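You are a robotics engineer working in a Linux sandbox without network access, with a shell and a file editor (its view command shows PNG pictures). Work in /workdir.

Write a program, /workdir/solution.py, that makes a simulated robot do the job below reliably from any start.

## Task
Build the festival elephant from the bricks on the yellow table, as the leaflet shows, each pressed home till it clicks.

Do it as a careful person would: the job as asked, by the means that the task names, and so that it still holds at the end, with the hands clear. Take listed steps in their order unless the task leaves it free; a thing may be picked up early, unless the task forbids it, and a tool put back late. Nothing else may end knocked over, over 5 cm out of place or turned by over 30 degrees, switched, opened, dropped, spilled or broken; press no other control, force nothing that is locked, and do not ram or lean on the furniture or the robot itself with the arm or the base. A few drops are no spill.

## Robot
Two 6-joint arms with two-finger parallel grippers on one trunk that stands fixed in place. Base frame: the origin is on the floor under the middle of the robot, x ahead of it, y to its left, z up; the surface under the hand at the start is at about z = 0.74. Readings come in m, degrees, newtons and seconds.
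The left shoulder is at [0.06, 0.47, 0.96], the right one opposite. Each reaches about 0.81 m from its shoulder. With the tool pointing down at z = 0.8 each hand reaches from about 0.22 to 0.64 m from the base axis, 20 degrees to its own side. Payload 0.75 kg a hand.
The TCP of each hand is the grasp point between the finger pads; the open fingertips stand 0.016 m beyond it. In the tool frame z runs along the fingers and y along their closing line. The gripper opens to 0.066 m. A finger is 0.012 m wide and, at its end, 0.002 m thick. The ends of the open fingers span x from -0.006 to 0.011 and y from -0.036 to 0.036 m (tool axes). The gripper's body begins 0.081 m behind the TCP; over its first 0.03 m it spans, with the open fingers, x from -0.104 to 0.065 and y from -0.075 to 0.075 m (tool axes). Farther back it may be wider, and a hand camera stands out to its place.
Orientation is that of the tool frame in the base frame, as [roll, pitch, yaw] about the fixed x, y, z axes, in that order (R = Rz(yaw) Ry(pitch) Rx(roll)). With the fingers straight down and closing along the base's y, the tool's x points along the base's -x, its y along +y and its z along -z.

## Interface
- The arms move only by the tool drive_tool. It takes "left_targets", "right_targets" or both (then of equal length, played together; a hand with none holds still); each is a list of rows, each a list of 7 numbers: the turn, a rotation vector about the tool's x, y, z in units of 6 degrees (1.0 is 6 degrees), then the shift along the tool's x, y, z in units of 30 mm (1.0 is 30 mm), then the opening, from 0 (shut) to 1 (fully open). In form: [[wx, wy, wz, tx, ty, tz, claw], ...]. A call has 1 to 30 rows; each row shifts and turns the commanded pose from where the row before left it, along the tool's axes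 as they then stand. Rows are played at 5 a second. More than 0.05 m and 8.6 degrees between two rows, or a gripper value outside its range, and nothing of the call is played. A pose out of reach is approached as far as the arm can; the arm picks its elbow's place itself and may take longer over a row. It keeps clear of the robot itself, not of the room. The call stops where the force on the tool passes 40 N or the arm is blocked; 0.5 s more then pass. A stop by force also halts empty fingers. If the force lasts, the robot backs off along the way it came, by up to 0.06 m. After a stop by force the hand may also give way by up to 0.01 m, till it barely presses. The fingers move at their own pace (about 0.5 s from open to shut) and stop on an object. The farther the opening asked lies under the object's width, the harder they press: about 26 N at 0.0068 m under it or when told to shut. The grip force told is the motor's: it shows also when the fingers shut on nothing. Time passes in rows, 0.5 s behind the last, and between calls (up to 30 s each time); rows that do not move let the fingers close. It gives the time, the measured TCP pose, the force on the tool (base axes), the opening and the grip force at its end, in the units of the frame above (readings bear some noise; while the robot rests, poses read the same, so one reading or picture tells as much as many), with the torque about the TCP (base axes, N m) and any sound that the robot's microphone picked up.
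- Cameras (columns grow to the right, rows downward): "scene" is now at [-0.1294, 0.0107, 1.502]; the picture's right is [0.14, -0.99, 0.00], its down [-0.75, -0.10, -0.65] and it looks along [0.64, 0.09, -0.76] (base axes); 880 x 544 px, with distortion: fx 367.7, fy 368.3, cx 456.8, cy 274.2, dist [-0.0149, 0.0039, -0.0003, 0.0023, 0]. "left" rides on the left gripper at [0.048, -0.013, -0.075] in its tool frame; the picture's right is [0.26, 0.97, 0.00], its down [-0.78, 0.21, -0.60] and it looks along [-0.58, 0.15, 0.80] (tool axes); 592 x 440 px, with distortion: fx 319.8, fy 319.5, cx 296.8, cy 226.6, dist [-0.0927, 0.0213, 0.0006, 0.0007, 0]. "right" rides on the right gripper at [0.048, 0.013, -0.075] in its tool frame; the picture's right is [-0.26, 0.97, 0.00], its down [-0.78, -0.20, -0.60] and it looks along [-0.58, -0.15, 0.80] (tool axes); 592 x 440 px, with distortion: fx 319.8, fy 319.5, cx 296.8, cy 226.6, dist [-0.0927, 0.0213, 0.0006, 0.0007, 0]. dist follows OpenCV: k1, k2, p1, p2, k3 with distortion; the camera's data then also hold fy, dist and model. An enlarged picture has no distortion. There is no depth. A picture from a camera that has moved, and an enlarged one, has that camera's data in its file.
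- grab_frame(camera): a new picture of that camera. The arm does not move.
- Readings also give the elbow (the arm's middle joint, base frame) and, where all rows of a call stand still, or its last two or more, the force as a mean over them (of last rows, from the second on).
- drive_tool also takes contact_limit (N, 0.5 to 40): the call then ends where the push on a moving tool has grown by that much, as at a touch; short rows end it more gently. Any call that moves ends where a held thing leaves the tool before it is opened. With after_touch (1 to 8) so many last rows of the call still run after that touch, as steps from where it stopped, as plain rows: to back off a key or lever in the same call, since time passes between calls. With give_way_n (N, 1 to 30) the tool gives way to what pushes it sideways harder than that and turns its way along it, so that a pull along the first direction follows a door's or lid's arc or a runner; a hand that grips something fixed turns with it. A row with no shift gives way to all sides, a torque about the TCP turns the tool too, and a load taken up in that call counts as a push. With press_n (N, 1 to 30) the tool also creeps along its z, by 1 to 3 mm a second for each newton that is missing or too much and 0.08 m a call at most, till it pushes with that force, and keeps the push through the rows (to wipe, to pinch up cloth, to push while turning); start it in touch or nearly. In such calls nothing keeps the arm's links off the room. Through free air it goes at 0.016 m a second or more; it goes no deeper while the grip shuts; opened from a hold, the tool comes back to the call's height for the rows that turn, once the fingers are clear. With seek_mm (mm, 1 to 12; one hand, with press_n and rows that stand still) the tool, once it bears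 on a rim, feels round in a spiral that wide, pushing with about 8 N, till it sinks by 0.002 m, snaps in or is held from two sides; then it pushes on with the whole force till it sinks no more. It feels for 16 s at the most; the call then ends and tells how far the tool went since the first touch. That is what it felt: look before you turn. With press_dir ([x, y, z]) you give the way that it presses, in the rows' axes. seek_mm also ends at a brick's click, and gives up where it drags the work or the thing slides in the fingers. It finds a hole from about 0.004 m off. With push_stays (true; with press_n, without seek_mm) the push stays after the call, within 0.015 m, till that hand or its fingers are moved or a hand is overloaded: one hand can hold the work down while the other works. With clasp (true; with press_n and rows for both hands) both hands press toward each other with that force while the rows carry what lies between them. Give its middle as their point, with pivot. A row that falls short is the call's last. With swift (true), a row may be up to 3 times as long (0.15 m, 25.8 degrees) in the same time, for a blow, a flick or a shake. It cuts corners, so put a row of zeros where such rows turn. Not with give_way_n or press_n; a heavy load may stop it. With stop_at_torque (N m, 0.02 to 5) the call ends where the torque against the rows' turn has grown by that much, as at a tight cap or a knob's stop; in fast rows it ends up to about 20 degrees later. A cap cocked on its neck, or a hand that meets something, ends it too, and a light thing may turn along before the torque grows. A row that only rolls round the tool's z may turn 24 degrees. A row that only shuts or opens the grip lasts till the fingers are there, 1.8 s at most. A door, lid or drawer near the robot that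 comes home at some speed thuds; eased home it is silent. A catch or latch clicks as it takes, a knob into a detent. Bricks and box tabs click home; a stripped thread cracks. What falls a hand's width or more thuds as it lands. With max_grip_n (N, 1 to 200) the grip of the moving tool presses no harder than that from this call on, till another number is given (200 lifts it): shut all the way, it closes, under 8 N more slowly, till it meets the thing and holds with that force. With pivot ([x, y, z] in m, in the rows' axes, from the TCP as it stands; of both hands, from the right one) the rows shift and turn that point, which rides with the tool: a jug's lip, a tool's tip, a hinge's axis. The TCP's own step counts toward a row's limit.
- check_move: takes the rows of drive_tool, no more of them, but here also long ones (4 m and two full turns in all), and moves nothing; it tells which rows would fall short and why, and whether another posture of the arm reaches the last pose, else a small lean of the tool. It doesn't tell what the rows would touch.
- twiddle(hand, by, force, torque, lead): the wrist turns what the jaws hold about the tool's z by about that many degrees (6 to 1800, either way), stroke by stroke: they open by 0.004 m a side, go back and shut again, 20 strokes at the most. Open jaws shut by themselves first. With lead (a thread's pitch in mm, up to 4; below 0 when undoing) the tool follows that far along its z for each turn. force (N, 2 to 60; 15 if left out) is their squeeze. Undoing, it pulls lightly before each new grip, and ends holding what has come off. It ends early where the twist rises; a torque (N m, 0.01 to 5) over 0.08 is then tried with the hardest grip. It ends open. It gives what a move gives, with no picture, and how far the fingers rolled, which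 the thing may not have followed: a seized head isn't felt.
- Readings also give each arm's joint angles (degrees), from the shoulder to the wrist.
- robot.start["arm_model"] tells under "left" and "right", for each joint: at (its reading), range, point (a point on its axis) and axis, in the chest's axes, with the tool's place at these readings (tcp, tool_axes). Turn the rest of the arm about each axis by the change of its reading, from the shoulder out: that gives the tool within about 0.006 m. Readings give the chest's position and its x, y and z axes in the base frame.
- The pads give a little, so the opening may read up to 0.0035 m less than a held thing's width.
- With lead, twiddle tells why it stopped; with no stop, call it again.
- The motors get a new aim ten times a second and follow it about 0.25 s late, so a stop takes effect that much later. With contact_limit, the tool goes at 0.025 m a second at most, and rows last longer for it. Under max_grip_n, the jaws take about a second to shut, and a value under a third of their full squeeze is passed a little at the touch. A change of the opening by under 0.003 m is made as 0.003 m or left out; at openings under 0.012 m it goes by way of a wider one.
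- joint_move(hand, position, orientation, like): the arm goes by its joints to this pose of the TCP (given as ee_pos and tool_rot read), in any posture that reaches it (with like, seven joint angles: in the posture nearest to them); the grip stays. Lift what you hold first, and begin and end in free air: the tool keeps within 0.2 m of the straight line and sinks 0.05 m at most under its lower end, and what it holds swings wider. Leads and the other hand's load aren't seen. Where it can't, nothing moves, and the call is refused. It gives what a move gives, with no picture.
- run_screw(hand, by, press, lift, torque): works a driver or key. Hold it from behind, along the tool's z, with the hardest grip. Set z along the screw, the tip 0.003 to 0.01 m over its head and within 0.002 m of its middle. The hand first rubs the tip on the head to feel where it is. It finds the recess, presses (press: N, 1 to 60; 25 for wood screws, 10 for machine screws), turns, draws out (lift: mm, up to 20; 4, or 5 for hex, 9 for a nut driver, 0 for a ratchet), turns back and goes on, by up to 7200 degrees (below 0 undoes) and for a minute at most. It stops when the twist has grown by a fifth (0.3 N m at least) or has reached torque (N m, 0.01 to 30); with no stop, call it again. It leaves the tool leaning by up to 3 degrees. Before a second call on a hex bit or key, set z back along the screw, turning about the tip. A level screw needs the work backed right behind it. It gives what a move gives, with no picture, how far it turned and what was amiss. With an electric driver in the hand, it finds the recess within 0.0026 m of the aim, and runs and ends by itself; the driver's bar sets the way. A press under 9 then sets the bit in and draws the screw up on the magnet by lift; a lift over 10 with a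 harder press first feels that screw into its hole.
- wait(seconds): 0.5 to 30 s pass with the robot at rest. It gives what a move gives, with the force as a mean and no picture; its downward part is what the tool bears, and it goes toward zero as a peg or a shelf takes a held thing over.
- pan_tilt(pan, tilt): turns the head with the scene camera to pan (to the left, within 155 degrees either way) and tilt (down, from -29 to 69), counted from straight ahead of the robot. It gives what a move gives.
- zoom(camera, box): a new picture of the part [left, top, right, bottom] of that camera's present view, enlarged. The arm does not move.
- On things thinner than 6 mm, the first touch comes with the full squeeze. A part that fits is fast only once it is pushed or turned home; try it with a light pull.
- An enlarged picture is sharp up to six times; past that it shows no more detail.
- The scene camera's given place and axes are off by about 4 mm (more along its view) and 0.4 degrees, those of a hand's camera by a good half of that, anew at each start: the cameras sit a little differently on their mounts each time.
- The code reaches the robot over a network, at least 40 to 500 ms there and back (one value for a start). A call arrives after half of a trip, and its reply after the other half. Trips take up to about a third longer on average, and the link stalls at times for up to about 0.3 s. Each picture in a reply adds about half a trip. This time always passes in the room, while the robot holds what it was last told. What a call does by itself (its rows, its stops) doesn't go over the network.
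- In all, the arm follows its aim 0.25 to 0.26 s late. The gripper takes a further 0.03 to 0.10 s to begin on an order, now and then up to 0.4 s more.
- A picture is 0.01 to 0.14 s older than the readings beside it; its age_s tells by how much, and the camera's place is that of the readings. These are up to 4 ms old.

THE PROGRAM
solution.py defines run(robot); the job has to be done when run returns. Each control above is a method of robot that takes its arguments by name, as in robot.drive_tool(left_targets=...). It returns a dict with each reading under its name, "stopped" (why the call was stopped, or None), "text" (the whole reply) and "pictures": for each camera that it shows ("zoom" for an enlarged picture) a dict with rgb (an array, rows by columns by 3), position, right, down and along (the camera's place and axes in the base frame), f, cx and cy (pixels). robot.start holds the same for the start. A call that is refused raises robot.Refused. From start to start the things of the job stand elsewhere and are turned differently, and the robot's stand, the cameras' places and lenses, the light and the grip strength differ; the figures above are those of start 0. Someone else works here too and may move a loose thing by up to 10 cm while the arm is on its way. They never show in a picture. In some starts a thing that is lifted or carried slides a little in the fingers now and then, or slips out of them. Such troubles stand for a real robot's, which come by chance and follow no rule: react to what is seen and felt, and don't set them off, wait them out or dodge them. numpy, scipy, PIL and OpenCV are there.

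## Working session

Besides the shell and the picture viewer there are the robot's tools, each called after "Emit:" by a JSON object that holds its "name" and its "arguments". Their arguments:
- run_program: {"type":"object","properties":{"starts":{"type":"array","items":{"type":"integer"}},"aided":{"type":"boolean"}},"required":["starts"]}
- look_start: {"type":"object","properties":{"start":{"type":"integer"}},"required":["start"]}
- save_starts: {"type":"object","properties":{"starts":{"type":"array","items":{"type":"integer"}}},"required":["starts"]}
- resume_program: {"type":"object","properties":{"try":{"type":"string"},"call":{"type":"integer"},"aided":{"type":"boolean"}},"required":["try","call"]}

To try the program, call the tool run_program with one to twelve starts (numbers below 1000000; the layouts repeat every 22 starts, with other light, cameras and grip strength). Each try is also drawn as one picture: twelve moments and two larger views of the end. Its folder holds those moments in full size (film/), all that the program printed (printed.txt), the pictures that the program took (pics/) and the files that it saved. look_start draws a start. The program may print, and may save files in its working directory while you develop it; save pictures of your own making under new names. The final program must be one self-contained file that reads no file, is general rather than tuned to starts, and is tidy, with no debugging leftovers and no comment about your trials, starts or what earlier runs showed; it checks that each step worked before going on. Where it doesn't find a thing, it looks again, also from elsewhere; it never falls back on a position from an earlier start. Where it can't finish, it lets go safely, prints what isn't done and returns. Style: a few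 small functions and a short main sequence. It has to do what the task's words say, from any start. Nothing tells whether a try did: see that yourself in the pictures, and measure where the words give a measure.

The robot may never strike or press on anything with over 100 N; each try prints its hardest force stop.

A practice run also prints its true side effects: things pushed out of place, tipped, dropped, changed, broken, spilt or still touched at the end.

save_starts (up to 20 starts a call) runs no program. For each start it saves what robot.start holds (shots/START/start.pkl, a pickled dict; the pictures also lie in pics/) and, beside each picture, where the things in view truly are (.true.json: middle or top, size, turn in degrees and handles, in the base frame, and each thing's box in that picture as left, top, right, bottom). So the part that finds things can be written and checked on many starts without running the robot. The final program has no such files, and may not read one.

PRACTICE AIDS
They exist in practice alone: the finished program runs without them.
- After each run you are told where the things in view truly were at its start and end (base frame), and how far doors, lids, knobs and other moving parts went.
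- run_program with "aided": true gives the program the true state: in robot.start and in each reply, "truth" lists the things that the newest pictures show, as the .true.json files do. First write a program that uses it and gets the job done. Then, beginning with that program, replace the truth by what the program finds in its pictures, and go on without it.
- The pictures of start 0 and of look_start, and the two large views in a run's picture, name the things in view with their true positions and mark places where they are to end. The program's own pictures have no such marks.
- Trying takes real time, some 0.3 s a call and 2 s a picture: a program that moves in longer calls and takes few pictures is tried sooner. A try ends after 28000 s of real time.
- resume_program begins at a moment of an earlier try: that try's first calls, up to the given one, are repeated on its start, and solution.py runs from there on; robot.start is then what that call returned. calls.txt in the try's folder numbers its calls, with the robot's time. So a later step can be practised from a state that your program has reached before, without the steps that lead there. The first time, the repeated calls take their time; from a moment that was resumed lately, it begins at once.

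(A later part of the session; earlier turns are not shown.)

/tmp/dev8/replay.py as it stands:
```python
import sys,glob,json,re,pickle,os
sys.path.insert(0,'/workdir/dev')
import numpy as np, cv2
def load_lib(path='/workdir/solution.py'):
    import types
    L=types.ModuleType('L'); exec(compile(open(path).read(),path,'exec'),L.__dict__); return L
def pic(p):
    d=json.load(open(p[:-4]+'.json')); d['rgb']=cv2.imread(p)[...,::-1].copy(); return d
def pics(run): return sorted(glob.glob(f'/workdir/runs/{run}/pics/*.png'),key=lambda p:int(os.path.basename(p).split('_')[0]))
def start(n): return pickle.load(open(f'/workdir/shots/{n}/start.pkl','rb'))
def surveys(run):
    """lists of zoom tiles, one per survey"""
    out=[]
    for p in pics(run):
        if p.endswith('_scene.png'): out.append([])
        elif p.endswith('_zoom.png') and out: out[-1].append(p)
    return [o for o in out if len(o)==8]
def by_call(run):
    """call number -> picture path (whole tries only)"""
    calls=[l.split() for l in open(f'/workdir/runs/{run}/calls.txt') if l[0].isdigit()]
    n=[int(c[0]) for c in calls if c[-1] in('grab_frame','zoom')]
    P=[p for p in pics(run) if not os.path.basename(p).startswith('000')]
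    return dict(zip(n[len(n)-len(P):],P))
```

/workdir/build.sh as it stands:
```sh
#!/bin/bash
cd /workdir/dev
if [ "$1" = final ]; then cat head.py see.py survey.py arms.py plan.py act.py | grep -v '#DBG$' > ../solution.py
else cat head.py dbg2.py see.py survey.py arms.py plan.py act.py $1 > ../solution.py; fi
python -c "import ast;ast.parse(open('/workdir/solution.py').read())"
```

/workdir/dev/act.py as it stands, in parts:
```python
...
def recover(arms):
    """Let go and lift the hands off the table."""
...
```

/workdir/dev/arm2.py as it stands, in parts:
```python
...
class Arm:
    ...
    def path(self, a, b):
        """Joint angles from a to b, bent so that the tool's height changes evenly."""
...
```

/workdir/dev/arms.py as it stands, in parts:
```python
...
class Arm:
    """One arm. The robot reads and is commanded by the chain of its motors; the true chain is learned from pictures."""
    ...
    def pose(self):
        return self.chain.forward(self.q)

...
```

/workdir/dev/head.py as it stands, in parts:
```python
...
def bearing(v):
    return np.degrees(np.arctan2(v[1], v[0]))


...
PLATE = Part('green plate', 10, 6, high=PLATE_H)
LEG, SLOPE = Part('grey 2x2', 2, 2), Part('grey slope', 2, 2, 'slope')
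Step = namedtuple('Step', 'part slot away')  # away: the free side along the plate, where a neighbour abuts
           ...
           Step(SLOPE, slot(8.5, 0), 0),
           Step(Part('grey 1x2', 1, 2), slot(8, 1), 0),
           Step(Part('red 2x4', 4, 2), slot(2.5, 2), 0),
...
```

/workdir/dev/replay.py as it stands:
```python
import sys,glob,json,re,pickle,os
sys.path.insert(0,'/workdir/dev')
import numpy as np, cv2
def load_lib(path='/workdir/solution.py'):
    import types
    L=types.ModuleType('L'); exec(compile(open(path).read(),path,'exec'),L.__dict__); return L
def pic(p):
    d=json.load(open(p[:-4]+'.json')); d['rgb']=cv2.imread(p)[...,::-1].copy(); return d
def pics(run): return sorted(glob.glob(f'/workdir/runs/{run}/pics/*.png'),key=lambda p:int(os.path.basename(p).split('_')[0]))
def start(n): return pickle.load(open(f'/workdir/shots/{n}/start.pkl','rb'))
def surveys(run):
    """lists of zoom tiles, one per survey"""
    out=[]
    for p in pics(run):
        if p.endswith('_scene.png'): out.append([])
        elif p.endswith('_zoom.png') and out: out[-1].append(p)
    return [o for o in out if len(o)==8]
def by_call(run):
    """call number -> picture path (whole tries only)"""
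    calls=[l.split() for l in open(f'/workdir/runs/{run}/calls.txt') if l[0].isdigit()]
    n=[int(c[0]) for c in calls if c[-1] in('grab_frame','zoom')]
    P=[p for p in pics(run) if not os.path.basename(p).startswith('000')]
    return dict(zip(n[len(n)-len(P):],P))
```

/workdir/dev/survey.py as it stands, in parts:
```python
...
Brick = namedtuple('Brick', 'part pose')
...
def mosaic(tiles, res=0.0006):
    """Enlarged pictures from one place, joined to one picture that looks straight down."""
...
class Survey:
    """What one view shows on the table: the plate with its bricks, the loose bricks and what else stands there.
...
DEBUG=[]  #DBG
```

```bash
cd /workdir
./build.sh && cat > dev/t82.py <<'E'
from replay import *
L=load_lib(); np.set_printoptions(precision=3,suppress=True,linewidth=200); L.log=lambda *a:0
run=sys.argv[1]; built=0
for tiles in surveys(run):
    view=L.mosaic([pic(p) for p in tiles])
    opts=[]
    for b in (built,min(built+1,11)):
        L.DEBUG.clear()
        try: t=L.Survey(view,b); opts.append((t.fit.quality+0.2*(len(t.bricks)==11-b),b,t,list(L.DEBUG)))
        except L.Setback: pass
    _,built,t,D=max(opts,key=lambda o:o[0])
    out=[]
    for b in t.bricks:
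        if b.part.name in('grey slope','grey 1x2'):
            out.append('%s%s y%d {%s}'%(b.part.name[5:],b.pose[:2,3],L.bearing(b.pose[:,0]),' '.join('%s %.2f %.2f %.2f;'%(d[0][5:],*d[2:5]) for d in D if L.norm(d[5]-b.pose[:3,3])<0.02 and d[0][5:] in('slope','1x2'))))
    print(os.path.basename(tiles[0])[:4],built,' | '.join(out).replace('0.','.'))
    if built>8: break
E
cd dev; (python t82.py 059_start20 > /tmp/a.txt & python t82.py 059_start1118 > /tmp/b.txt; wait); cat /tmp/a.txt; echo; tail -12 /tmp/b.txt
```

```text
005_ 1 slope[.507 .186] y-45 {slope .76 .97 2.72; 1x2 .68 .96 2.30;} | 1x2[.617 .028] y159 {slope .64 .79 2.42; 1x2 .76 .93 2.68;}
034_ 1 slope[.507 .186] y-45 {slope .76 .97 2.71; 1x2 .68 .96 2.30;} | 1x2[.617 .028] y159 {slope .65 .79 2.43; 1x2 .77 .93 2.69;}
063_ 1 1x2[.534 .386] y19 {slope .67 .91 2.56; 1x2 .70 .94 2.58;} | 1x2[.617 .028] y159 {slope .65 .79 2.42; 1x2 .76 .92 2.69;}
086_ 1 1x2[.533 .386] y19 {slope .67 .92 2.57; 1x2 .71 .95 2.59;} | 1x2[.617 .028] y159 {slope .64 .79 2.42; 1x2 .76 .93 2.68;}
158_ 1 1x2[.533 .386] y19 {slope .67 .91 2.57; 1x2 .71 .94 2.59;} | 1x2[.617 .028] y159 {slope .64 .79 2.42; 1x2 .76 .93 2.69;}
178_ 2 slope[ .404 -.084] y17 {slope .67 .94 2.43; 1x2 .73 .96 2.32;} | slope[.541 .389] y19 {slope .67 .91 2.57; 1x2 .70 .94 2.57;} | 1x2[.617 .028] y159 {slope .64 .79 2.42; 1x2 .76 .93 2.68;}
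206_ 2 1x2[.276 .04 ] y6 {1x2 .78 .89 2.27; 1x2 .71 1.00 2.63;} | slope[.541 .389] y19 {slope .68 .91 2.58; 1x2 .71 .94 2.58;} | 1x2[.617 .028] y159 {slope .64 .79 2.42; 1x2 .76 .92 2.68;} | 1x2[.292 .042] y6 {slope .62 .75 2.05; 1x2 .78 .89 2.27; slope .62 .75 2.37; 1x2 .71 1.00 2.63;}
253_ 2 1x2[.533 .386] y19 {slope .67 .91 2.57; 1x2 .71 .94 2.58;} | 1x2[.617 .028] y159 {slope .64 .79 2.41; 1x2 .76 .93 2.68;}
282_ 2 1x2[.534 .386] y19 {slope .67 .91 2.56; 1x2 .70 .94 2.58;} | 1x2[.617 .028] y159 {slope .65 .78 2.42; 1x2 .77 .92 2.68;}
325_ 3 1x2[.533 .386] y19 {slope .66 .91 2.55; 1x2 .70 .94 2.57;} | 1x2[.617 .028] y159 {slope .64 .79 2.43; 1x2 .76 .93 2.68;}
374_ 4 1x2[.534 .386] y19 {1x2 .70 .93 2.57; slope .67 .91 2.56;} | 1x2[.617 .028] y159 {1x2 .76 .93 2.68; slope .64 .79 2.42;}
416_ 5 slope[.624 .025] y-20 {slope .65 .79 2.43;}
444_ 5 slope[.624 .025] y-20 {slope .64 .79 2.42;}
496_ 6 slope[.624 .025] y-20 {slope .64 .79 2.42;}
525_ 6 slope[.624 .025] y-20 {slope .65 .79 2.42;}
565_ 7 slope[.624 .025] y-20 {slope .64 .79 2.41;}
612_ 8 slope[.624 .025] y-20 {slope .64 .79 2.42;}
634_ 8 slope[.499 .022] y-24 {slope .67 .75 2.42;}
661_ 8 slope[.444 .083] y14 {slope .69 .81 2.49;}
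706_ 9 

476_ 3 1x2[.738 .347] y-5 {slope .75 .64 2.39; 1x2 .71 .73 2.44;} | 1x2[.554 .341] y164 {slope .65 .44 2.09; 1x2 .79 .55 2.34;} | 1x2[.384 .004] y109 {1x2 .56 .55 2.10;}
555_ 4 1x2[.738 .347] y174 {1x2 .70 .72 2.43; slope .75 .64 2.39;} | 1x2[.554 .341] y164 {1x2 .79 .48 2.27;}
591_ 5 slope[.746 .346] y-5 {slope .75 .64 2.39;}
618_ 5 slope[.746 .346] y-5 {slope .75 .64 2.39;}
668_ 6 slope[.746 .346] y-5 {slope .75 .64 2.39;}
695_ 6 slope[.746 .346] y-5 {slope .75 .67 2.41;}
742_ 7 slope[.746 .346] y-5 {slope .75 .65 2.41;}
764_ 7 slope[.746 .346] y-5 {slope .76 .66 2.41;}
791_ 7 slope[.746 .346] y-5 {slope .75 .65 2.40;}
841_ 8 slope[.746 .346] y-5 {slope .75 .67 2.42;}
868_ 8 slope[.604 .389] y20 {slope .72 .75 2.47;}
947_ 9 
```

```bash
cd /workdir
head -14 /tmp/b.txt | cut -c1-330; ls runs/059_start1118/pics | grep -v zoom | grep png | sed 's/.png//;s/_left/l/;s/_right/r/;s/_scene/S/' | tr '\n' ' ' | cut -c250-700
```

```text
006_ 0 1x2[.738 .347] y-5 {slope .75 .66 2.42; 1x2 .72 .73 2.45;} | 1x2[.483 .273] y-6 {slope .64 .43 2.07; 1x2 .78 .54 2.32;} | 1x2[.384 .004] y109 {1x2 .56 .62 2.16;}
036_ 0 1x2[.738 .347] y-5 {slope .75 .66 2.40; 1x2 .70 .74 2.45;} | 1x2[.554 .341] y164 {slope .65 .50 2.15; 1x2 .79 .63 2.41;} | 1x2[.384 .004] y109 {1x2 .56 .62 2.11;}
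066_ 0 1x2[.738 .347] y174 {slope .75 .64 2.39; 1x2 .71 .72 2.43;} | 1x2[.554 .341] y164 {slope .65 .42 2.07; 1x2 .79 .54 2.33;} | 1x2[.384 .004] y109 {1x2 .56 .58 2.11;}
089_ 0 1x2[.738 .347] y174 {slope .75 .64 2.39; 1x2 .71 .70 2.41;} | 1x2[.554 .341] y164 {1x2 .78 .51 2.29;} | 1x2[.384 .004] y109 {1x2 .56 .56 2.12;}
120_ 0 1x2[.738 .347] y174 {slope .75 .65 2.39; 1x2 .71 .73 2.44;} | 1x2[.554 .341] y164 {slope .65 .43 2.08; 1x2 .79 .54 2.33;} | 1x2[.384 .004] y109 {1x2 .56 .53 2.09;}
142_ 0 1x2[.738 .347] y174 {slope .75 .65 2.40; 1x2 .71 .72 2.42;} | 1x2[.554 .341] y164 {slope .65 .50 2.15; 1x2 .79 .62 2.42;} | 1x2[.384 .004] y109 {1x2 .56 .56 2.12;}
185_ 1 1x2[.738 .347] y174 {slope .75 .65 2.40; 1x2 .71 .71 2.43;} | 1x2[.554 .341] y164 {slope .65 .49 2.14; 1x2 .79 .62 2.41;} | 1x2[.383 .004] y109 {1x2 .56 .59 2.12;}
209_ 1 1x2[.738 .347] y174 {slope .75 .65 2.40; 1x2 .71 .73 2.44;} | 1x2[.554 .341] y164 {slope .65 .50 2.15; 1x2 .79 .62 2.41;} | 1x2[.383 .004] y109 {1x2 .56 .58 2.14;}
238_ 1 1x2[.738 .347] y174 {slope .75 .66 2.41; 1x2 .71 .74 2.45;} | 1x2[.554 .341] y164 {slope .65 .50 2.15; 1x2 .79 .63 2.42;} | 1x2[.384 .004] y109 {1x2 .55 .65 2.17;}
277_ 2 1x2[.738 .347] y174 {slope .75 .65 2.40; 1x2 .71 .74 2.45;} | 1x2[.554 .341] y164 {slope .65 .50 2.15; 1x2 .79 .63 2.42;} | 1x2[.383 .004] y109 {1x2 .56 .59 2.12;}
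322_ 3 1x2[.738 .347] y174 {slope .75 .65 2.39; 1x2 .71 .71 2.42;} | 1x2[.554 .341] y164 {slope .64 .46 2.10; 1x2 .78 .57 2.35;} | 1x2[.384 .004] y109 {1x2 .56 .57 2.13;}
374_ 3 1x2[.738 .347] y-5 {slope .74 .65 2.39; 1x2 .70 .73 2.43;} | 1x2[.554 .341] y164 {slope .65 .47 2.12; 1x2 .78 .59 2.37;} | 1x2[.384 .004] y109 {1x2 .56 .57 2.13;}
425_ 3 1x2[.738 .347] y-5 {slope .74 .65 2.39; 1x2 .71 .73 2.44;} | 1x2[.554 .341] y164 {slope .64 .43 2.07; 1x2 .78 .54 2.32;} | 1x2[.384 .004] y109 {1x2 .56 .57 2.13;}
476_ 3 1x2[.738 .347] y-5 {slope .75 .64 2.39; 1x2 .71 .73 2.44;} | 1x2[.554 .341] y164 {slope .65 .44 2.09; 1x2 .79 .55 2.34;} | 1x2[.384 .004] y109 {1x2 .56 .55 2.10;}
27l 237S 248l 250l 252l 254l 257l 259l 263l 267l 276S 286l 288l 291l 293l 296l 298l 301l 305l 308l 312l 321S 331l 336l 339r 342l 345r 349l 352l 356r 359l 362r 367r 373S 383l 388l 391r 394l 397r 400l 404l 407r 410l 413r 418r 424S 434l 438l 442r 445l 448r 451l 454l 458r 461l 464r 469r 475S 485l 489l 492l 496r 499l 502r 505l 508l 511r 515l 518r 521l 524l 526l 528l 531l 533l 536l 539l 543l 554S 564l 567l 569l 571l 574l 576l 579l 590S 601r 603r 605r 60
```

```bash
cd /workdir && ls && ls dev && cat build.sh && wc -l dev/{head,see,survey,arms,plan,act}.py && cat dev/head.py
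```

```text
build.sh
dev
keep
mk.sh
mont.py
pics
res.py
runs
shots
solution.py
start0
summ.py
_extra.py
act.py
arm.py
arm2.py
arms.py
bak10
bak5
bak6
bak7
bak8
bak9
base0.py
dbg.py
dbg2.py
e1.py
e10.py
e11.py
e2.py
e3.py
e3lib.py
e4.py
e5.py
e6.py
e60.py
e61.py
e62.py
e63.py
e64.py
e7.py
e8.py
e9.py
ed.py
err17.pkl
head.py
keep.pkl
kin.py
leaf.pkl
plan.py
plot.py
r1.py
r10.py
r11.py
r12.py
r13.py
r14.py
r2.py
r3.py
r4.py
r5.py
r6.py
r7.py
r7a.py
r8.py
r8x.py
r9.py
replay.py
see.py
sim.py
sim2.py
sol_v1_debug.py
survey.py
t1.py
t10.py
t11.py
t12.py
t13.py
t14.py
t15.py
t2.py
t20.py
t21.py
t22.py
t23.py
t3.py
t30.py
t31.py
t4.py
t40.py
t41.py
t42.py
t43.py
t44.py
t45.py
t46.py
t47.py
t5.py
t50.py
t51.py
t52.py
t53.py
t54.py
t55.py
t56.py
t57.py
t58.py
t59.py
t6.py
t60.py
t61.py
t62.py
t63.py
t64.py
t65.py
t66.py
t7.py
t70.py
t71.py
t72.py
t73.py
t74.py
t8.py
t80.py
t81.py
t82.py
t9.py
util.py
vis.py
vis0.py
vis1.py
#!/bin/bash
cd /workdir/dev
if [ "$1" = final ]; then cat head.py see.py survey.py arms.py plan.py act.py | grep -v '#DBG$' > ../solution.py
else cat head.py dbg2.py see.py survey.py arms.py plan.py act.py $1 > ../solution.py; fi
python -c "import ast;ast.parse(open('/workdir/solution.py').read())"
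  206 dev/head.py
  226 dev/see.py
  278 dev/survey.py
  238 dev/arms.py
  182 dev/plan.py
  456 dev/act.py
 1586 total
"""Builds the festival elephant from the loose bricks on the table.

Each round surveys the table from the head and does one thing: it draws the plate within reach, brings a brick
nearer, or puts on the next brick of the leaflet. A brick is lined up by the hand's camera and pressed till it clicks.
"""
from collections import Counter, namedtuple
from contextlib import suppress
from copy import copy
from itertools import product

import cv2
import numpy as np
from numpy.linalg import inv, norm
from scipy.spatial import ConvexHull
from scipy.spatial.transform import Rotation as Rot

TABLE = 0.74
PITCH, HIGH, PLATE_H, LIP, GAP = 0.016, 0.0192, 0.0064, 0.0068, 0.0002
STUD, R_OUT, R_IN, R_TUBE, WALL = 0.0043, 0.00465, 0.0029, 0.0066, 0.0031


class Setback(Exception):
    """A step has not worked; the table has to be looked over again."""


# ---------------------------------------------------------------- poses

def frame(p=(0, 0, 0), R=np.eye(3)):
    T = np.eye(4)
    T[:3, :3], T[:3, 3] = R, p
    return T


def turn(x, y, z):
    return frame(R=Rot.from_rotvec([x, y, z], degrees=True).as_matrix())


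def flat(x, y, z, yaw=0.0):
    return frame((x, y, z)) @ turn(0, 0, yaw)


def raised(T, dz):
    return frame((0, 0, dz)) @ T


def carry(T, P):
    return P @ T[:3, :3].T + T[:3, 3]


def twist(T):
    return np.r_[Rot.from_matrix(T[:3, :3]).as_rotvec(), T[:3, 3]]


def untwist(v):
    return frame(v[3:], Rot.from_rotvec(v[:3]).as_matrix())


def gap(A, B):
    """The turn and the shift from A to B, along the base's axes."""
    return np.r_[Rot.from_matrix(B[:3, :3] @ A[:3, :3].T).as_rotvec(), (B - A)[:3, 3]]


def apart(A, B):
    v = twist(inv(A) @ B)
    return norm(v[3:]), np.degrees(norm(v[:3]))


def bearing(v):
    return np.degrees(np.arctan2(v[1], v[0]))


def wrap(angle):
    return (angle + 180) % 360 - 180


def hull(points):
    return np.unique(ConvexHull(points).equations.round(6), axis=0)


def box(xs, ys, zs):
    return np.array([(x, y, z) for x in xs for y in ys for z in zs])


def hidden(eye, P, solids, margin=0.0):
    """Which of the points lie behind one of the convex solids."""
    out = np.zeros(P.shape[:-1], bool)
    for H in solids:
        start = H[:, :3] @ eye + H[:, 3] - margin
        rate = (P - eye) @ H[:, :3].T
        t = -start / np.where(abs(rate) < 1e-12, 1e-12, rate)
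        out |= np.where(rate < 0, t, 0).max(-1) < np.minimum(np.where(rate >= 0, t, 1).min(-1), 1)
    return out


# ---------------------------------------------------------------- bricks and leaflet

def circle(c, r, n):
    a = (np.arange(n) + 0.5) * 2 * np.pi / n
    d = np.c_[np.cos(a), np.sin(a), 0 * a]
    return np.c_[c + r * d, -d[:, 1], d[:, 0], 0 * a]


def segment(a, b):
    n = max(2, int(norm(b - a) / 0.0016))
    t = np.linspace(0, 1, n + 2)[1:-1, None]
    return np.c_[a + t * (b - a), np.tile((b - a) / norm(b - a), (n, 1))]


def polygon(P):
    return np.vstack(list(map(segment, P, np.roll(P, 1, 0))))


class Part:
    """A brick: its studs, its corners and points with tangents along its edges. The origin is under its middle."""

    def __init__(self, name, nx, ny, form='box', high=HIGH):
        self.name, self.colour, self.form, self.top = name, name.split()[0], form, high + STUD
        self.upright, self.rest = self, np.eye(4)
        a, b = self.half = np.array([nx, ny]) * PITCH / 2 - GAP
        self.period = 360 if form == 'slope' else 90 if nx == ny else 180
        self.studs = np.array([[(i - (nx - 1) / 2) * PITCH, (j - (ny - 1) / 2) * PITCH, high + STUD]
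                               for i in range(1 if form == 'slope' else nx) for j in range(ny)])
        if form == 'round':
            self.lines = np.vstack([circle((0, 0, z), a, 56) for z in (0, high)])
            self.corners, hollow = self.lines[::4, :3], [circle((0, 0, 0), a - 0.0023, 48)]
        else:
            side = [(-a, 0), (a, 0)] + ([(a, LIP), (0, high)] if form == 'slope' else [(a, high)]) + [(-a, high)]
            u, v = (np.array([[x, y, z] for x, z in side]) for y in (-b, b))
            self.lines, self.corners = np.vstack([polygon(u), polygon(v), *map(segment, u, v)]), np.vstack([u, v])
            hollow = [circle(((i - nx / 2) * PITCH, 0, 0), R_TUBE, 24) for i in range(1, nx)]
            hollow.append(polygon(box((WALL - a, a - WALL), (WALL - b, b - WALL), (0,))[[0, 1, 3, 2]]))
        self.rings = np.vstack([circle(s, r, 12) for s in self.studs for r in (R_IN, R_OUT)] + hollow * (high == HIGH))
        points = np.vstack([self.corners] + [s + box((-0.004, 0.004), (-0.004, 0.004), (0,)) for s in self.studs])
        self.envelope = points[ConvexHull(points).vertices]
        self.model = Model([(self, np.eye(4))])

    def tumbles(self):
        """The ways in which the brick may come to lie when it falls."""
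        rests = [turn(0, -90, 0), turn(180, 0, 0)] + [turn(90, 0, 0)] * (self.period > 90)
        if self.form == 'slope':
            rests[1] = turn(0, 0, 180) @ turn(0, 139, 0)
            rests.append(turn(-90, 0, 0))
        if self.form == 'round':
            rests += [rests[0] @ turn(0, 0, roll) for roll in range(10, 90, 10)]
        return [Tumbled(self, R) for R in rests]


class Tumbled:
    """A brick that lies on another face. The origin is again under its middle; rest is its own frame in that one."""

    def __init__(self, part, R):
        P = carry(R, part.model.points)
        self.upright, self.rest = part, frame((*-(P.min(0) + P.max(0))[:2] / 2, -P[:, 2].min())) @ R
        self.name, self.colour, self.form, self.period = 'tumbled ' + part.name, part.colour, 'tumbled', 360
        self.half, self.top = np.ptp(P, axis=0)[:2] / 2, np.ptp(P[:, 2])
        self.envelope, self.model = carry(self.rest, part.envelope), Model([(part, self.rest)])


class Model:
    """Parts that are joined, as the cameras see them."""

    def __init__(self, placed):
        self.placed, self.main = placed, placed[0][0]
        edges = [np.c_[carry(T, E[:, :3]), E[:, 3:] @ T[:3, :3].T] for p, T in placed for E in (p.lines, p.rings)]
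        self.ring = np.concatenate([np.full(len(E), i % 2 == 1) for i, E in enumerate(edges)])
        self.owner = np.concatenate([np.full(len(E), i // 2) for i, E in enumerate(edges)])
        self.points, self.tangents = np.hsplit(np.vstack(edges), 2)
        self.solids = [hull(carry(T, p.corners)) for p, T in placed]
        self.studs = np.vstack([carry(T, p.studs) for p, T in placed])
        self.upright = placed[0][1][2, 2] > 0.99

    def seen(self, eye):
        """Which points are hidden neither by a body nor by a stud."""
        ok = ~hidden(eye, self.points, self.solids, -0.0002)
        P, eye, studs = (carry(inv(self.placed[0][1]), X) for X in (self.points, eye, self.studs))
        for z in np.unique(studs[:, 2].round(5)):
            S = studs[abs(studs[:, 2] - z) < 1e-4, :2]
            for level in (z - 0.0003, z - STUD / 2):
                i = np.flatnonzero(ok & ((P[:, 2] < level) != (eye[2] < level)))
                Q = P[i, :2] + (eye - P[i])[:, :2] * ((level - P[i, 2]) / (eye[2] - P[i, 2]))[:, None]
                ok[i] = (((Q[:, None] - S) ** 2).sum(-1) > (R_OUT + 0.0003) ** 2).all(1)
        return ok

    def bulk(self, T):
        return [carry(T @ S, p.envelope) for p, S in self.placed]


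def slot(column, level, yaw=0):
    return flat((column - 4.5) * PITCH, 0, PLATE_H + level * HIGH, yaw)


PLATE = Part('green plate', 10, 6, high=PLATE_H)
LEG, SLOPE = Part('grey 2x2', 2, 2), Part('grey slope', 2, 2, 'slope')
Step = namedtuple('Step', 'part slot away')  # away: the free side along the plate, where a neighbour abuts
LEAFLET = [Step(LEG, slot(1.5, 0), 0),
           Step(LEG, slot(5.5, 0), 0),
           Step(Part('grey 2x6', 6, 2), slot(3.5, 1), 0),
           Step(SLOPE, slot(8.5, 0), 0),
           Step(Part('grey 1x2', 1, 2), slot(8, 1), 0),
           Step(Part('red 2x4', 4, 2), slot(2.5, 2), 0),
           Step(Part('grey 2x4', 4, 2), slot(6.5, 2), 1),
           Step(Part('pink 2x4', 4, 2), slot(5.5, 3, 90), 0),
           Step(SLOPE, slot(7.5, 3), 1),
           Step(Part('blue 2x2', 2, 2), slot(2.5, 3), 0),
           Step(Part('orange round', 2, 2, 'round'), slot(2.5, 4), 0)]
STAGES = [Model([(PLATE, np.eye(4))] + [s[:2] for s in LEAFLET[:n]]) for n in range(len(LEAFLET) + 1)]
```

```bash
cd /workdir && cat dev/see.py
```

```text
# ---------------------------------------------------------------- fitting models to pictures

TINTS = {'table': (0.08, -0.45), 'grey': (0.0, 0.0), 'pink': (0.45, 0.2), 'red': (1.15, -0.05),
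         'orange': (0.65, -0.9), 'blue': (-0.55, 0.6), 'green': (-0.8, -0.5)}
TINT = {name: i for i, name in enumerate(TINTS)}
# How far a fit may stray from its guess: three turns (radians) and three shifts (m).
ON_TABLE = np.array([0.01, 0.01, 1, 0.1, 0.1, 0.003])
LOOSE = np.array([0.07, 0.07, 1, 0.1, 0.1, 0.01])
ASLANT = np.array([0.3, 0.3, 1, 0.1, 0.1, 0.02])
NEAR = np.array([0.05, 0.05, 0.05, 0.004, 0.004, 0.004])
FIRM = np.array([0.002, 0.002, 1, 0.1, 0.1, 0.0005])  # a tumbled brick may show just one plain face
Fit = namedtuple('Fit', 'quality pose')


def best(fits):
    return max(fits, key=lambda fit: fit.quality)


def camera(pic):
    return frame(pic['position'], Rot.from_matrix(np.c_[pic['right'], pic['down'], pic['along']]).as_matrix())


def chroma(log):
    return log[..., [0, 2]] - log[..., 1:2]


def tints(log):
    return ((chroma(log)[..., None, :] - np.array(list(TINTS.values()), np.float32)) ** 2).sum(-1).argmin(-1)


class View:
    """A picture with its camera, white-balanced on the table. Blockers are solids that hide parts of it."""

    def __init__(self, pic, blockers=(), correction=np.eye(4)):
        self.rgb, self.blockers = pic['rgb'], list(blockers)
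        self.f, self.c = np.array([pic['f'], pic.get('fy', pic['f'])]), np.array([pic['cx'], pic['cy']])
        self.dist = np.array(pic.get('dist', np.zeros(5)), float)
        self.eye, self.inverse = (correction @ camera(pic))[:3, 3], inv(correction @ camera(pic))
        self.log = cv2.GaussianBlur(np.log(self.rgb.astype(np.float32) + 25), (0, 0), 0.8)
        few = self.log[::8, ::8]
        table = few[tints(few) == TINT['table']]
        if len(table) > 200:
            self.log[..., [0, 2]] -= np.median(chroma(table), 0) - TINTS['table']

    def project(self, P):
        Q = carry(self.inverse, P)
        z = np.maximum(Q[..., 2], 1e-3)
        x, y = np.clip(Q[..., 0] / z, -2, 2), np.clip(Q[..., 1] / z, -2, 2)
        k1, k2, p1, p2, _ = self.dist
        r = x * x + y * y
        k = 1 + k1 * r + k2 * r * r
        return np.stack([x * k + 2 * p1 * x * y + p2 * (r + 2 * x * x),
                         y * k + p1 * (r + 2 * y * y) + 2 * p2 * x * y], -1) * self.f + self.c

    def inside(self, uv, margin=3):
        return ((uv > margin) & (uv < np.array(self.rgb.shape[1::-1]) - 1 - margin)).all(-1)

    def shows(self, P, margin=3):
        return self.inside(self.project(P), margin) & ~hidden(self.eye, P, self.blockers)

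    def sample(self, uv):
        uv = uv.astype(np.float32)
        return cv2.remap(self.log, uv[..., 0], uv[..., 1], cv2.INTER_LINEAR, borderMode=cv2.BORDER_REPLICATE)


def visible(view, model, T):
    return np.flatnonzero(model.seen(carry(inv(T), view.eye)) & view.shows(carry(T, model.points)))


def outline(view, model, T, i):
    P = carry(T, model.points[i])
    uv = view.project(P)
    t = view.project(P + model.tangents[i] @ T[:3, :3].T * 1e-4) - uv
    t /= norm(t, axis=1, keepdims=True) + 1e-12
    return P, uv, t, np.c_[-t[:, 1], t[:, 0]]


def support(view, uv, t, n):
    """From -1 to 1: whether the picture has an edge along t at these points."""
    across, along = (((view.sample(uv + d) - view.sample(uv - d)) ** 2).sum(-1) for d in (n, t))
    return (across - along) / (across + along + 0.004)


def quality(view, model, T, only=None):
    """From 0 to 1: how well the picture bears out the visible edges and stud rims (of one part only, if given)."""
    i = visible(view, model, T)
    i = i if only is None else i[model.owner[i] == only]
    if len(i) < 12:
        return 0.0
    _, uv, t, n = outline(view, model, T, i)
    s = support(view, uv[None], t, n)[0]
    return np.mean([s[k].sum() / (k.sum() + 5) for k in (model.ring[i], ~model.ring[i])])


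def solve(view, T, P, n, off, weight, prior, sigma):
    """One robust Gauss-Newton step: the model's points P are to move by off pixels along n."""
    uv = view.project(carry(T, P))
    J = np.stack([((view.project(carry(T @ untwist(d), P)) - uv) * n).sum(1) / 1e-5 for d in np.eye(6) * 1e-5], 1)
    pull = -twist(inv(prior) @ T) / sigma ** 2
    w = weight
    for _ in range(4):
        step = np.linalg.solve(J.T * w @ J + np.diag(sigma ** -2.0), J.T * w @ off + pull)
        r = abs(off - J @ step)
        w = weight / (1 + (r / max(0.35, 1.5 * np.median(r))) ** 2) ** 2
    return T @ untwist(step)


def refine(view, model, T, prior, sigma, reaches=(0.002, 0.0015, 0.001, 0.0007, 0.0007)):
    """Pull the model's edges onto the picture's."""
    ticks = np.linspace(-1, 1, 17)
    for k, reach in enumerate(reaches):
        if k % 2 == 0:
            i = visible(view, model, T)
        if len(i) < 12:
            break
        P, uv, _, n = outline(view, model, T, i)
        span = np.maximum(np.where(model.ring[i], 0.0007, reach) * view.f[0] / norm(P - view.eye, axis=1), 1.2)
        at = uv[:, None] + (ticks * span[:, None])[..., None] * n[:, None]
        g = norm(view.sample(at + 0.7 * n[:, None]) - view.sample(at - 0.7 * n[:, None]), axis=-1)
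        peak = (g[:, 1:-1] >= g[:, :-2]) & (g[:, 1:-1] > g[:, 2:])
        j = (np.minimum(g[:, 1:-1], 0.3) * peak * (1 - 0.5 * ticks[1:-1] ** 2)).argmax(1) + 1
        r = np.arange(len(i))
        a, b, c = g[r, j - 1], g[r, j], g[r, j + 1]
        off = (ticks[j] + np.clip(0.5 * (a - c) / (a - 2 * b + c - 1e-9), -1, 1) / 8) * span
        T = solve(view, T, model.points[i], n, off, 0.5 * peak[r, j - 1] * b * b / (b * b + 0.06 ** 2), prior, sigma)
    return Fit(quality(view, model, T), T)


def plane_grid(half, res):
    ticks = np.arange(-round(half / res), round(half / res) + 1) * res
    return np.stack(np.meshgrid(ticks, ticks, [0.0]), -1)[:, :, 0]


def stud_map(view, G, colour, res):
    """How much each point of the grid G looks like the top of a stud of this colour; zero off the peaks."""
    uv = view.project(G)
    log = view.sample(uv)
    grey = cv2.GaussianBlur(log.mean(2), (0, 0), 0.6)
    gx, gy = cv2.Sobel(grey, cv2.CV_32F, 1, 0) / 8, cv2.Sobel(grey, cv2.CV_32F, 0, 1) / 8
    scale = (view.inside(uv) / (np.hypot(gx, gy) + 0.015)).astype(np.float32)
    K = plane_grid(0.006, res)
    r = norm(K, axis=-1) + 1e-9
    inner, outer = (np.exp(-((r - x) / 0.0005) ** 2) for x in (R_IN, R_OUT))
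    w = (0.65 * inner / inner.sum() - 0.35 * outer / outer.sum()) / r
    S = cv2.filter2D(gx * scale, -1, w * K[..., 0]) + cv2.filter2D(gy * scale, -1, w * K[..., 1])
    S = np.maximum(S, -0.7 * S)
    S *= (S == cv2.dilate(S, np.ones((15, 15)))) & (S > 0.42)
    allowed = [TINT[colour], TINT['grey']] + [TINT['table']] * (colour == 'grey')
    S[S > 0] *= np.isin(tints(cv2.blur(log, (15, 15))[S > 0]), allowed)
    return S


def stud_matches(S, shown, part, span, yaws, res):
    """Shifts and turns that lay the part's studs on peaks of S and none beside them, the best first."""
    wide = (0.0015 + 0.015 * norm(part.half)) / res
    D = cv2.GaussianBlur(S, (0, 0), wide)[::2, ::2] * 2 * np.pi * wide ** 2
    studs = part.studs[:, :2]
    beside = np.vstack([studs + d for d in PITCH * np.array([(1, 0), (-1, 0), (0, 1), (0, -1)])])
    beside = np.unique(beside[norm(beside[:, None] - studs, axis=2).min(1) > 0.001].round(4), axis=0)
    n, c, found = int(span / res / 2), len(D) // 2, []
    for yaw in yaws:
        total = 0
        for image, points in (((D - 0.15) * shown, studs), (-D, beside)):
            for dx, dy in np.rint(points @ turn(0, 0, yaw)[:2, :2].T / res / 2).astype(int):
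                total = total + image[c + dy - n:c + dy + n + 1, c + dx - n:c + dx + n + 1]
        peaks = (total == cv2.dilate(total, np.ones((9, 9)))) & (total > max(0.3, 0.6 * total.max()))
        found += [(total[a, b], (b - n) * 2 * res, (a - n) * 2 * res, yaw) for a, b in np.argwhere(peaks)]
    used = []
    for _, x, y, yaw in sorted(found, reverse=True):
        if not any(np.hypot(x - a, y - b) < 0.007 and abs(wrap(yaw - c)) < 30 for a, b, c in used):
            used.append((x, y, yaw))
            yield x, y, yaw


def search(view, model, guess, span, yaws, sigma, tries=4, res=0.0005):
    """The best fit near the guess: match the studs over shifts and turns, then refine on the edges."""
    if not model.upright:
        fits = [track(view, model, guess @ turn(0, 0, yaw), min(span, 0.02), sigma, 1, 0.001) for yaw in yaws[::2]]
        return max(fits, key=lambda fit: fit.quality - 0.02 * (apart(guess, fit.pose)[1] > 3))
    part = model.main
    G = carry(guess @ flat(0, 0, part.studs[0, 2]), plane_grid(span + norm(part.half) + PITCH, res))
    S = stud_map(view, G, part.colour, res)
    peaks, fits = view.project(G[S > 0]), [Fit(0.0, guess)]
    for _, (x, y, yaw) in zip(range(tries), stud_matches(S, view.shows(G[::2, ::2], 10), part, span, yaws, res)):
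        T, prior = guess @ flat(x, y, 0, yaw), guess @ turn(0, 0, yaw)
        for gate in (0.004, 0.003, 0.002):
            uv = view.project(carry(T, part.studs))
            d = norm(uv[:, None] - peaks, axis=2)
            k = np.flatnonzero(d.min(1) < gate * view.f[0] / norm(T[:3, 3] - view.eye))
            if len(k):
                T = solve(view, T, np.repeat(part.studs[k], 2, 0), np.tile(np.eye(2), (len(k), 1)),
                          (peaks[d.argmin(1)] - uv)[k].ravel(), np.ones(2 * len(k)), prior, sigma)
        fits.append(refine(view, model, T, prior, sigma))
    return best(fits)


def track(view, model, guess, reach, sigma, tries=2, res=0.0006):
    """The best fit near a close guess: shift all its visible edges over the picture, then refine."""
    i = visible(view, model, guess)
    fits = [Fit(quality(view, model, guess), guess), refine(view, model, guess, guess, sigma)]
    if len(i) > 12:
        P, _, t, n = outline(view, model, guess, i[::len(i) // 300 + 1])
        shifts = plane_grid(reach, res)
        score = support(view, view.project(P + shifts.reshape(-1, 1, 3) @ guess[:3, :3].T), t, n).mean(1)
        score = cv2.GaussianBlur(score.reshape(shifts.shape[:2]), (0, 0), 1)
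        peaks = score == cv2.dilate(score, np.ones((5, 5)))
        for shift in shifts[peaks][np.argsort(-score[peaks])][:tries]:
            fits.append(refine(view, model, guess @ frame(shift), guess, sigma))
    return best(fits)


def locate(view, model, guess, reach):
    """The best fit within reach of the guess, where a near one counts for more. While it is poor, slants are tried."""
    if not model.upright:
        return track(view, model, search(view, model, guess, reach, range(-12, 13, 2), FIRM).pose, 0.003, FIRM)
    fits = []
    for slant in ((0, 0), (1.5, 0), (-1.5, 0), (0, 1.5), (0, -1.5), (6, 0), (-6, 0), (0, 6), (0, -6)):
        fits.append(track(view, model, guess @ turn(*slant, 0), 0.008, LOOSE))
        if norm(slant) != 1.5:
            fits.append(search(view, model, guess @ turn(*slant, 0), reach, range(-12, 13, 2), LOOSE, 4))
        top = max(fits, key=lambda fit: fit.quality - 0.06 * (norm((fit.pose - guess)[:2, 3]) > 0.009))
        if top.quality > 0.74:
            break
    return track(view, model, top.pose, 0.003, LOOSE)
```

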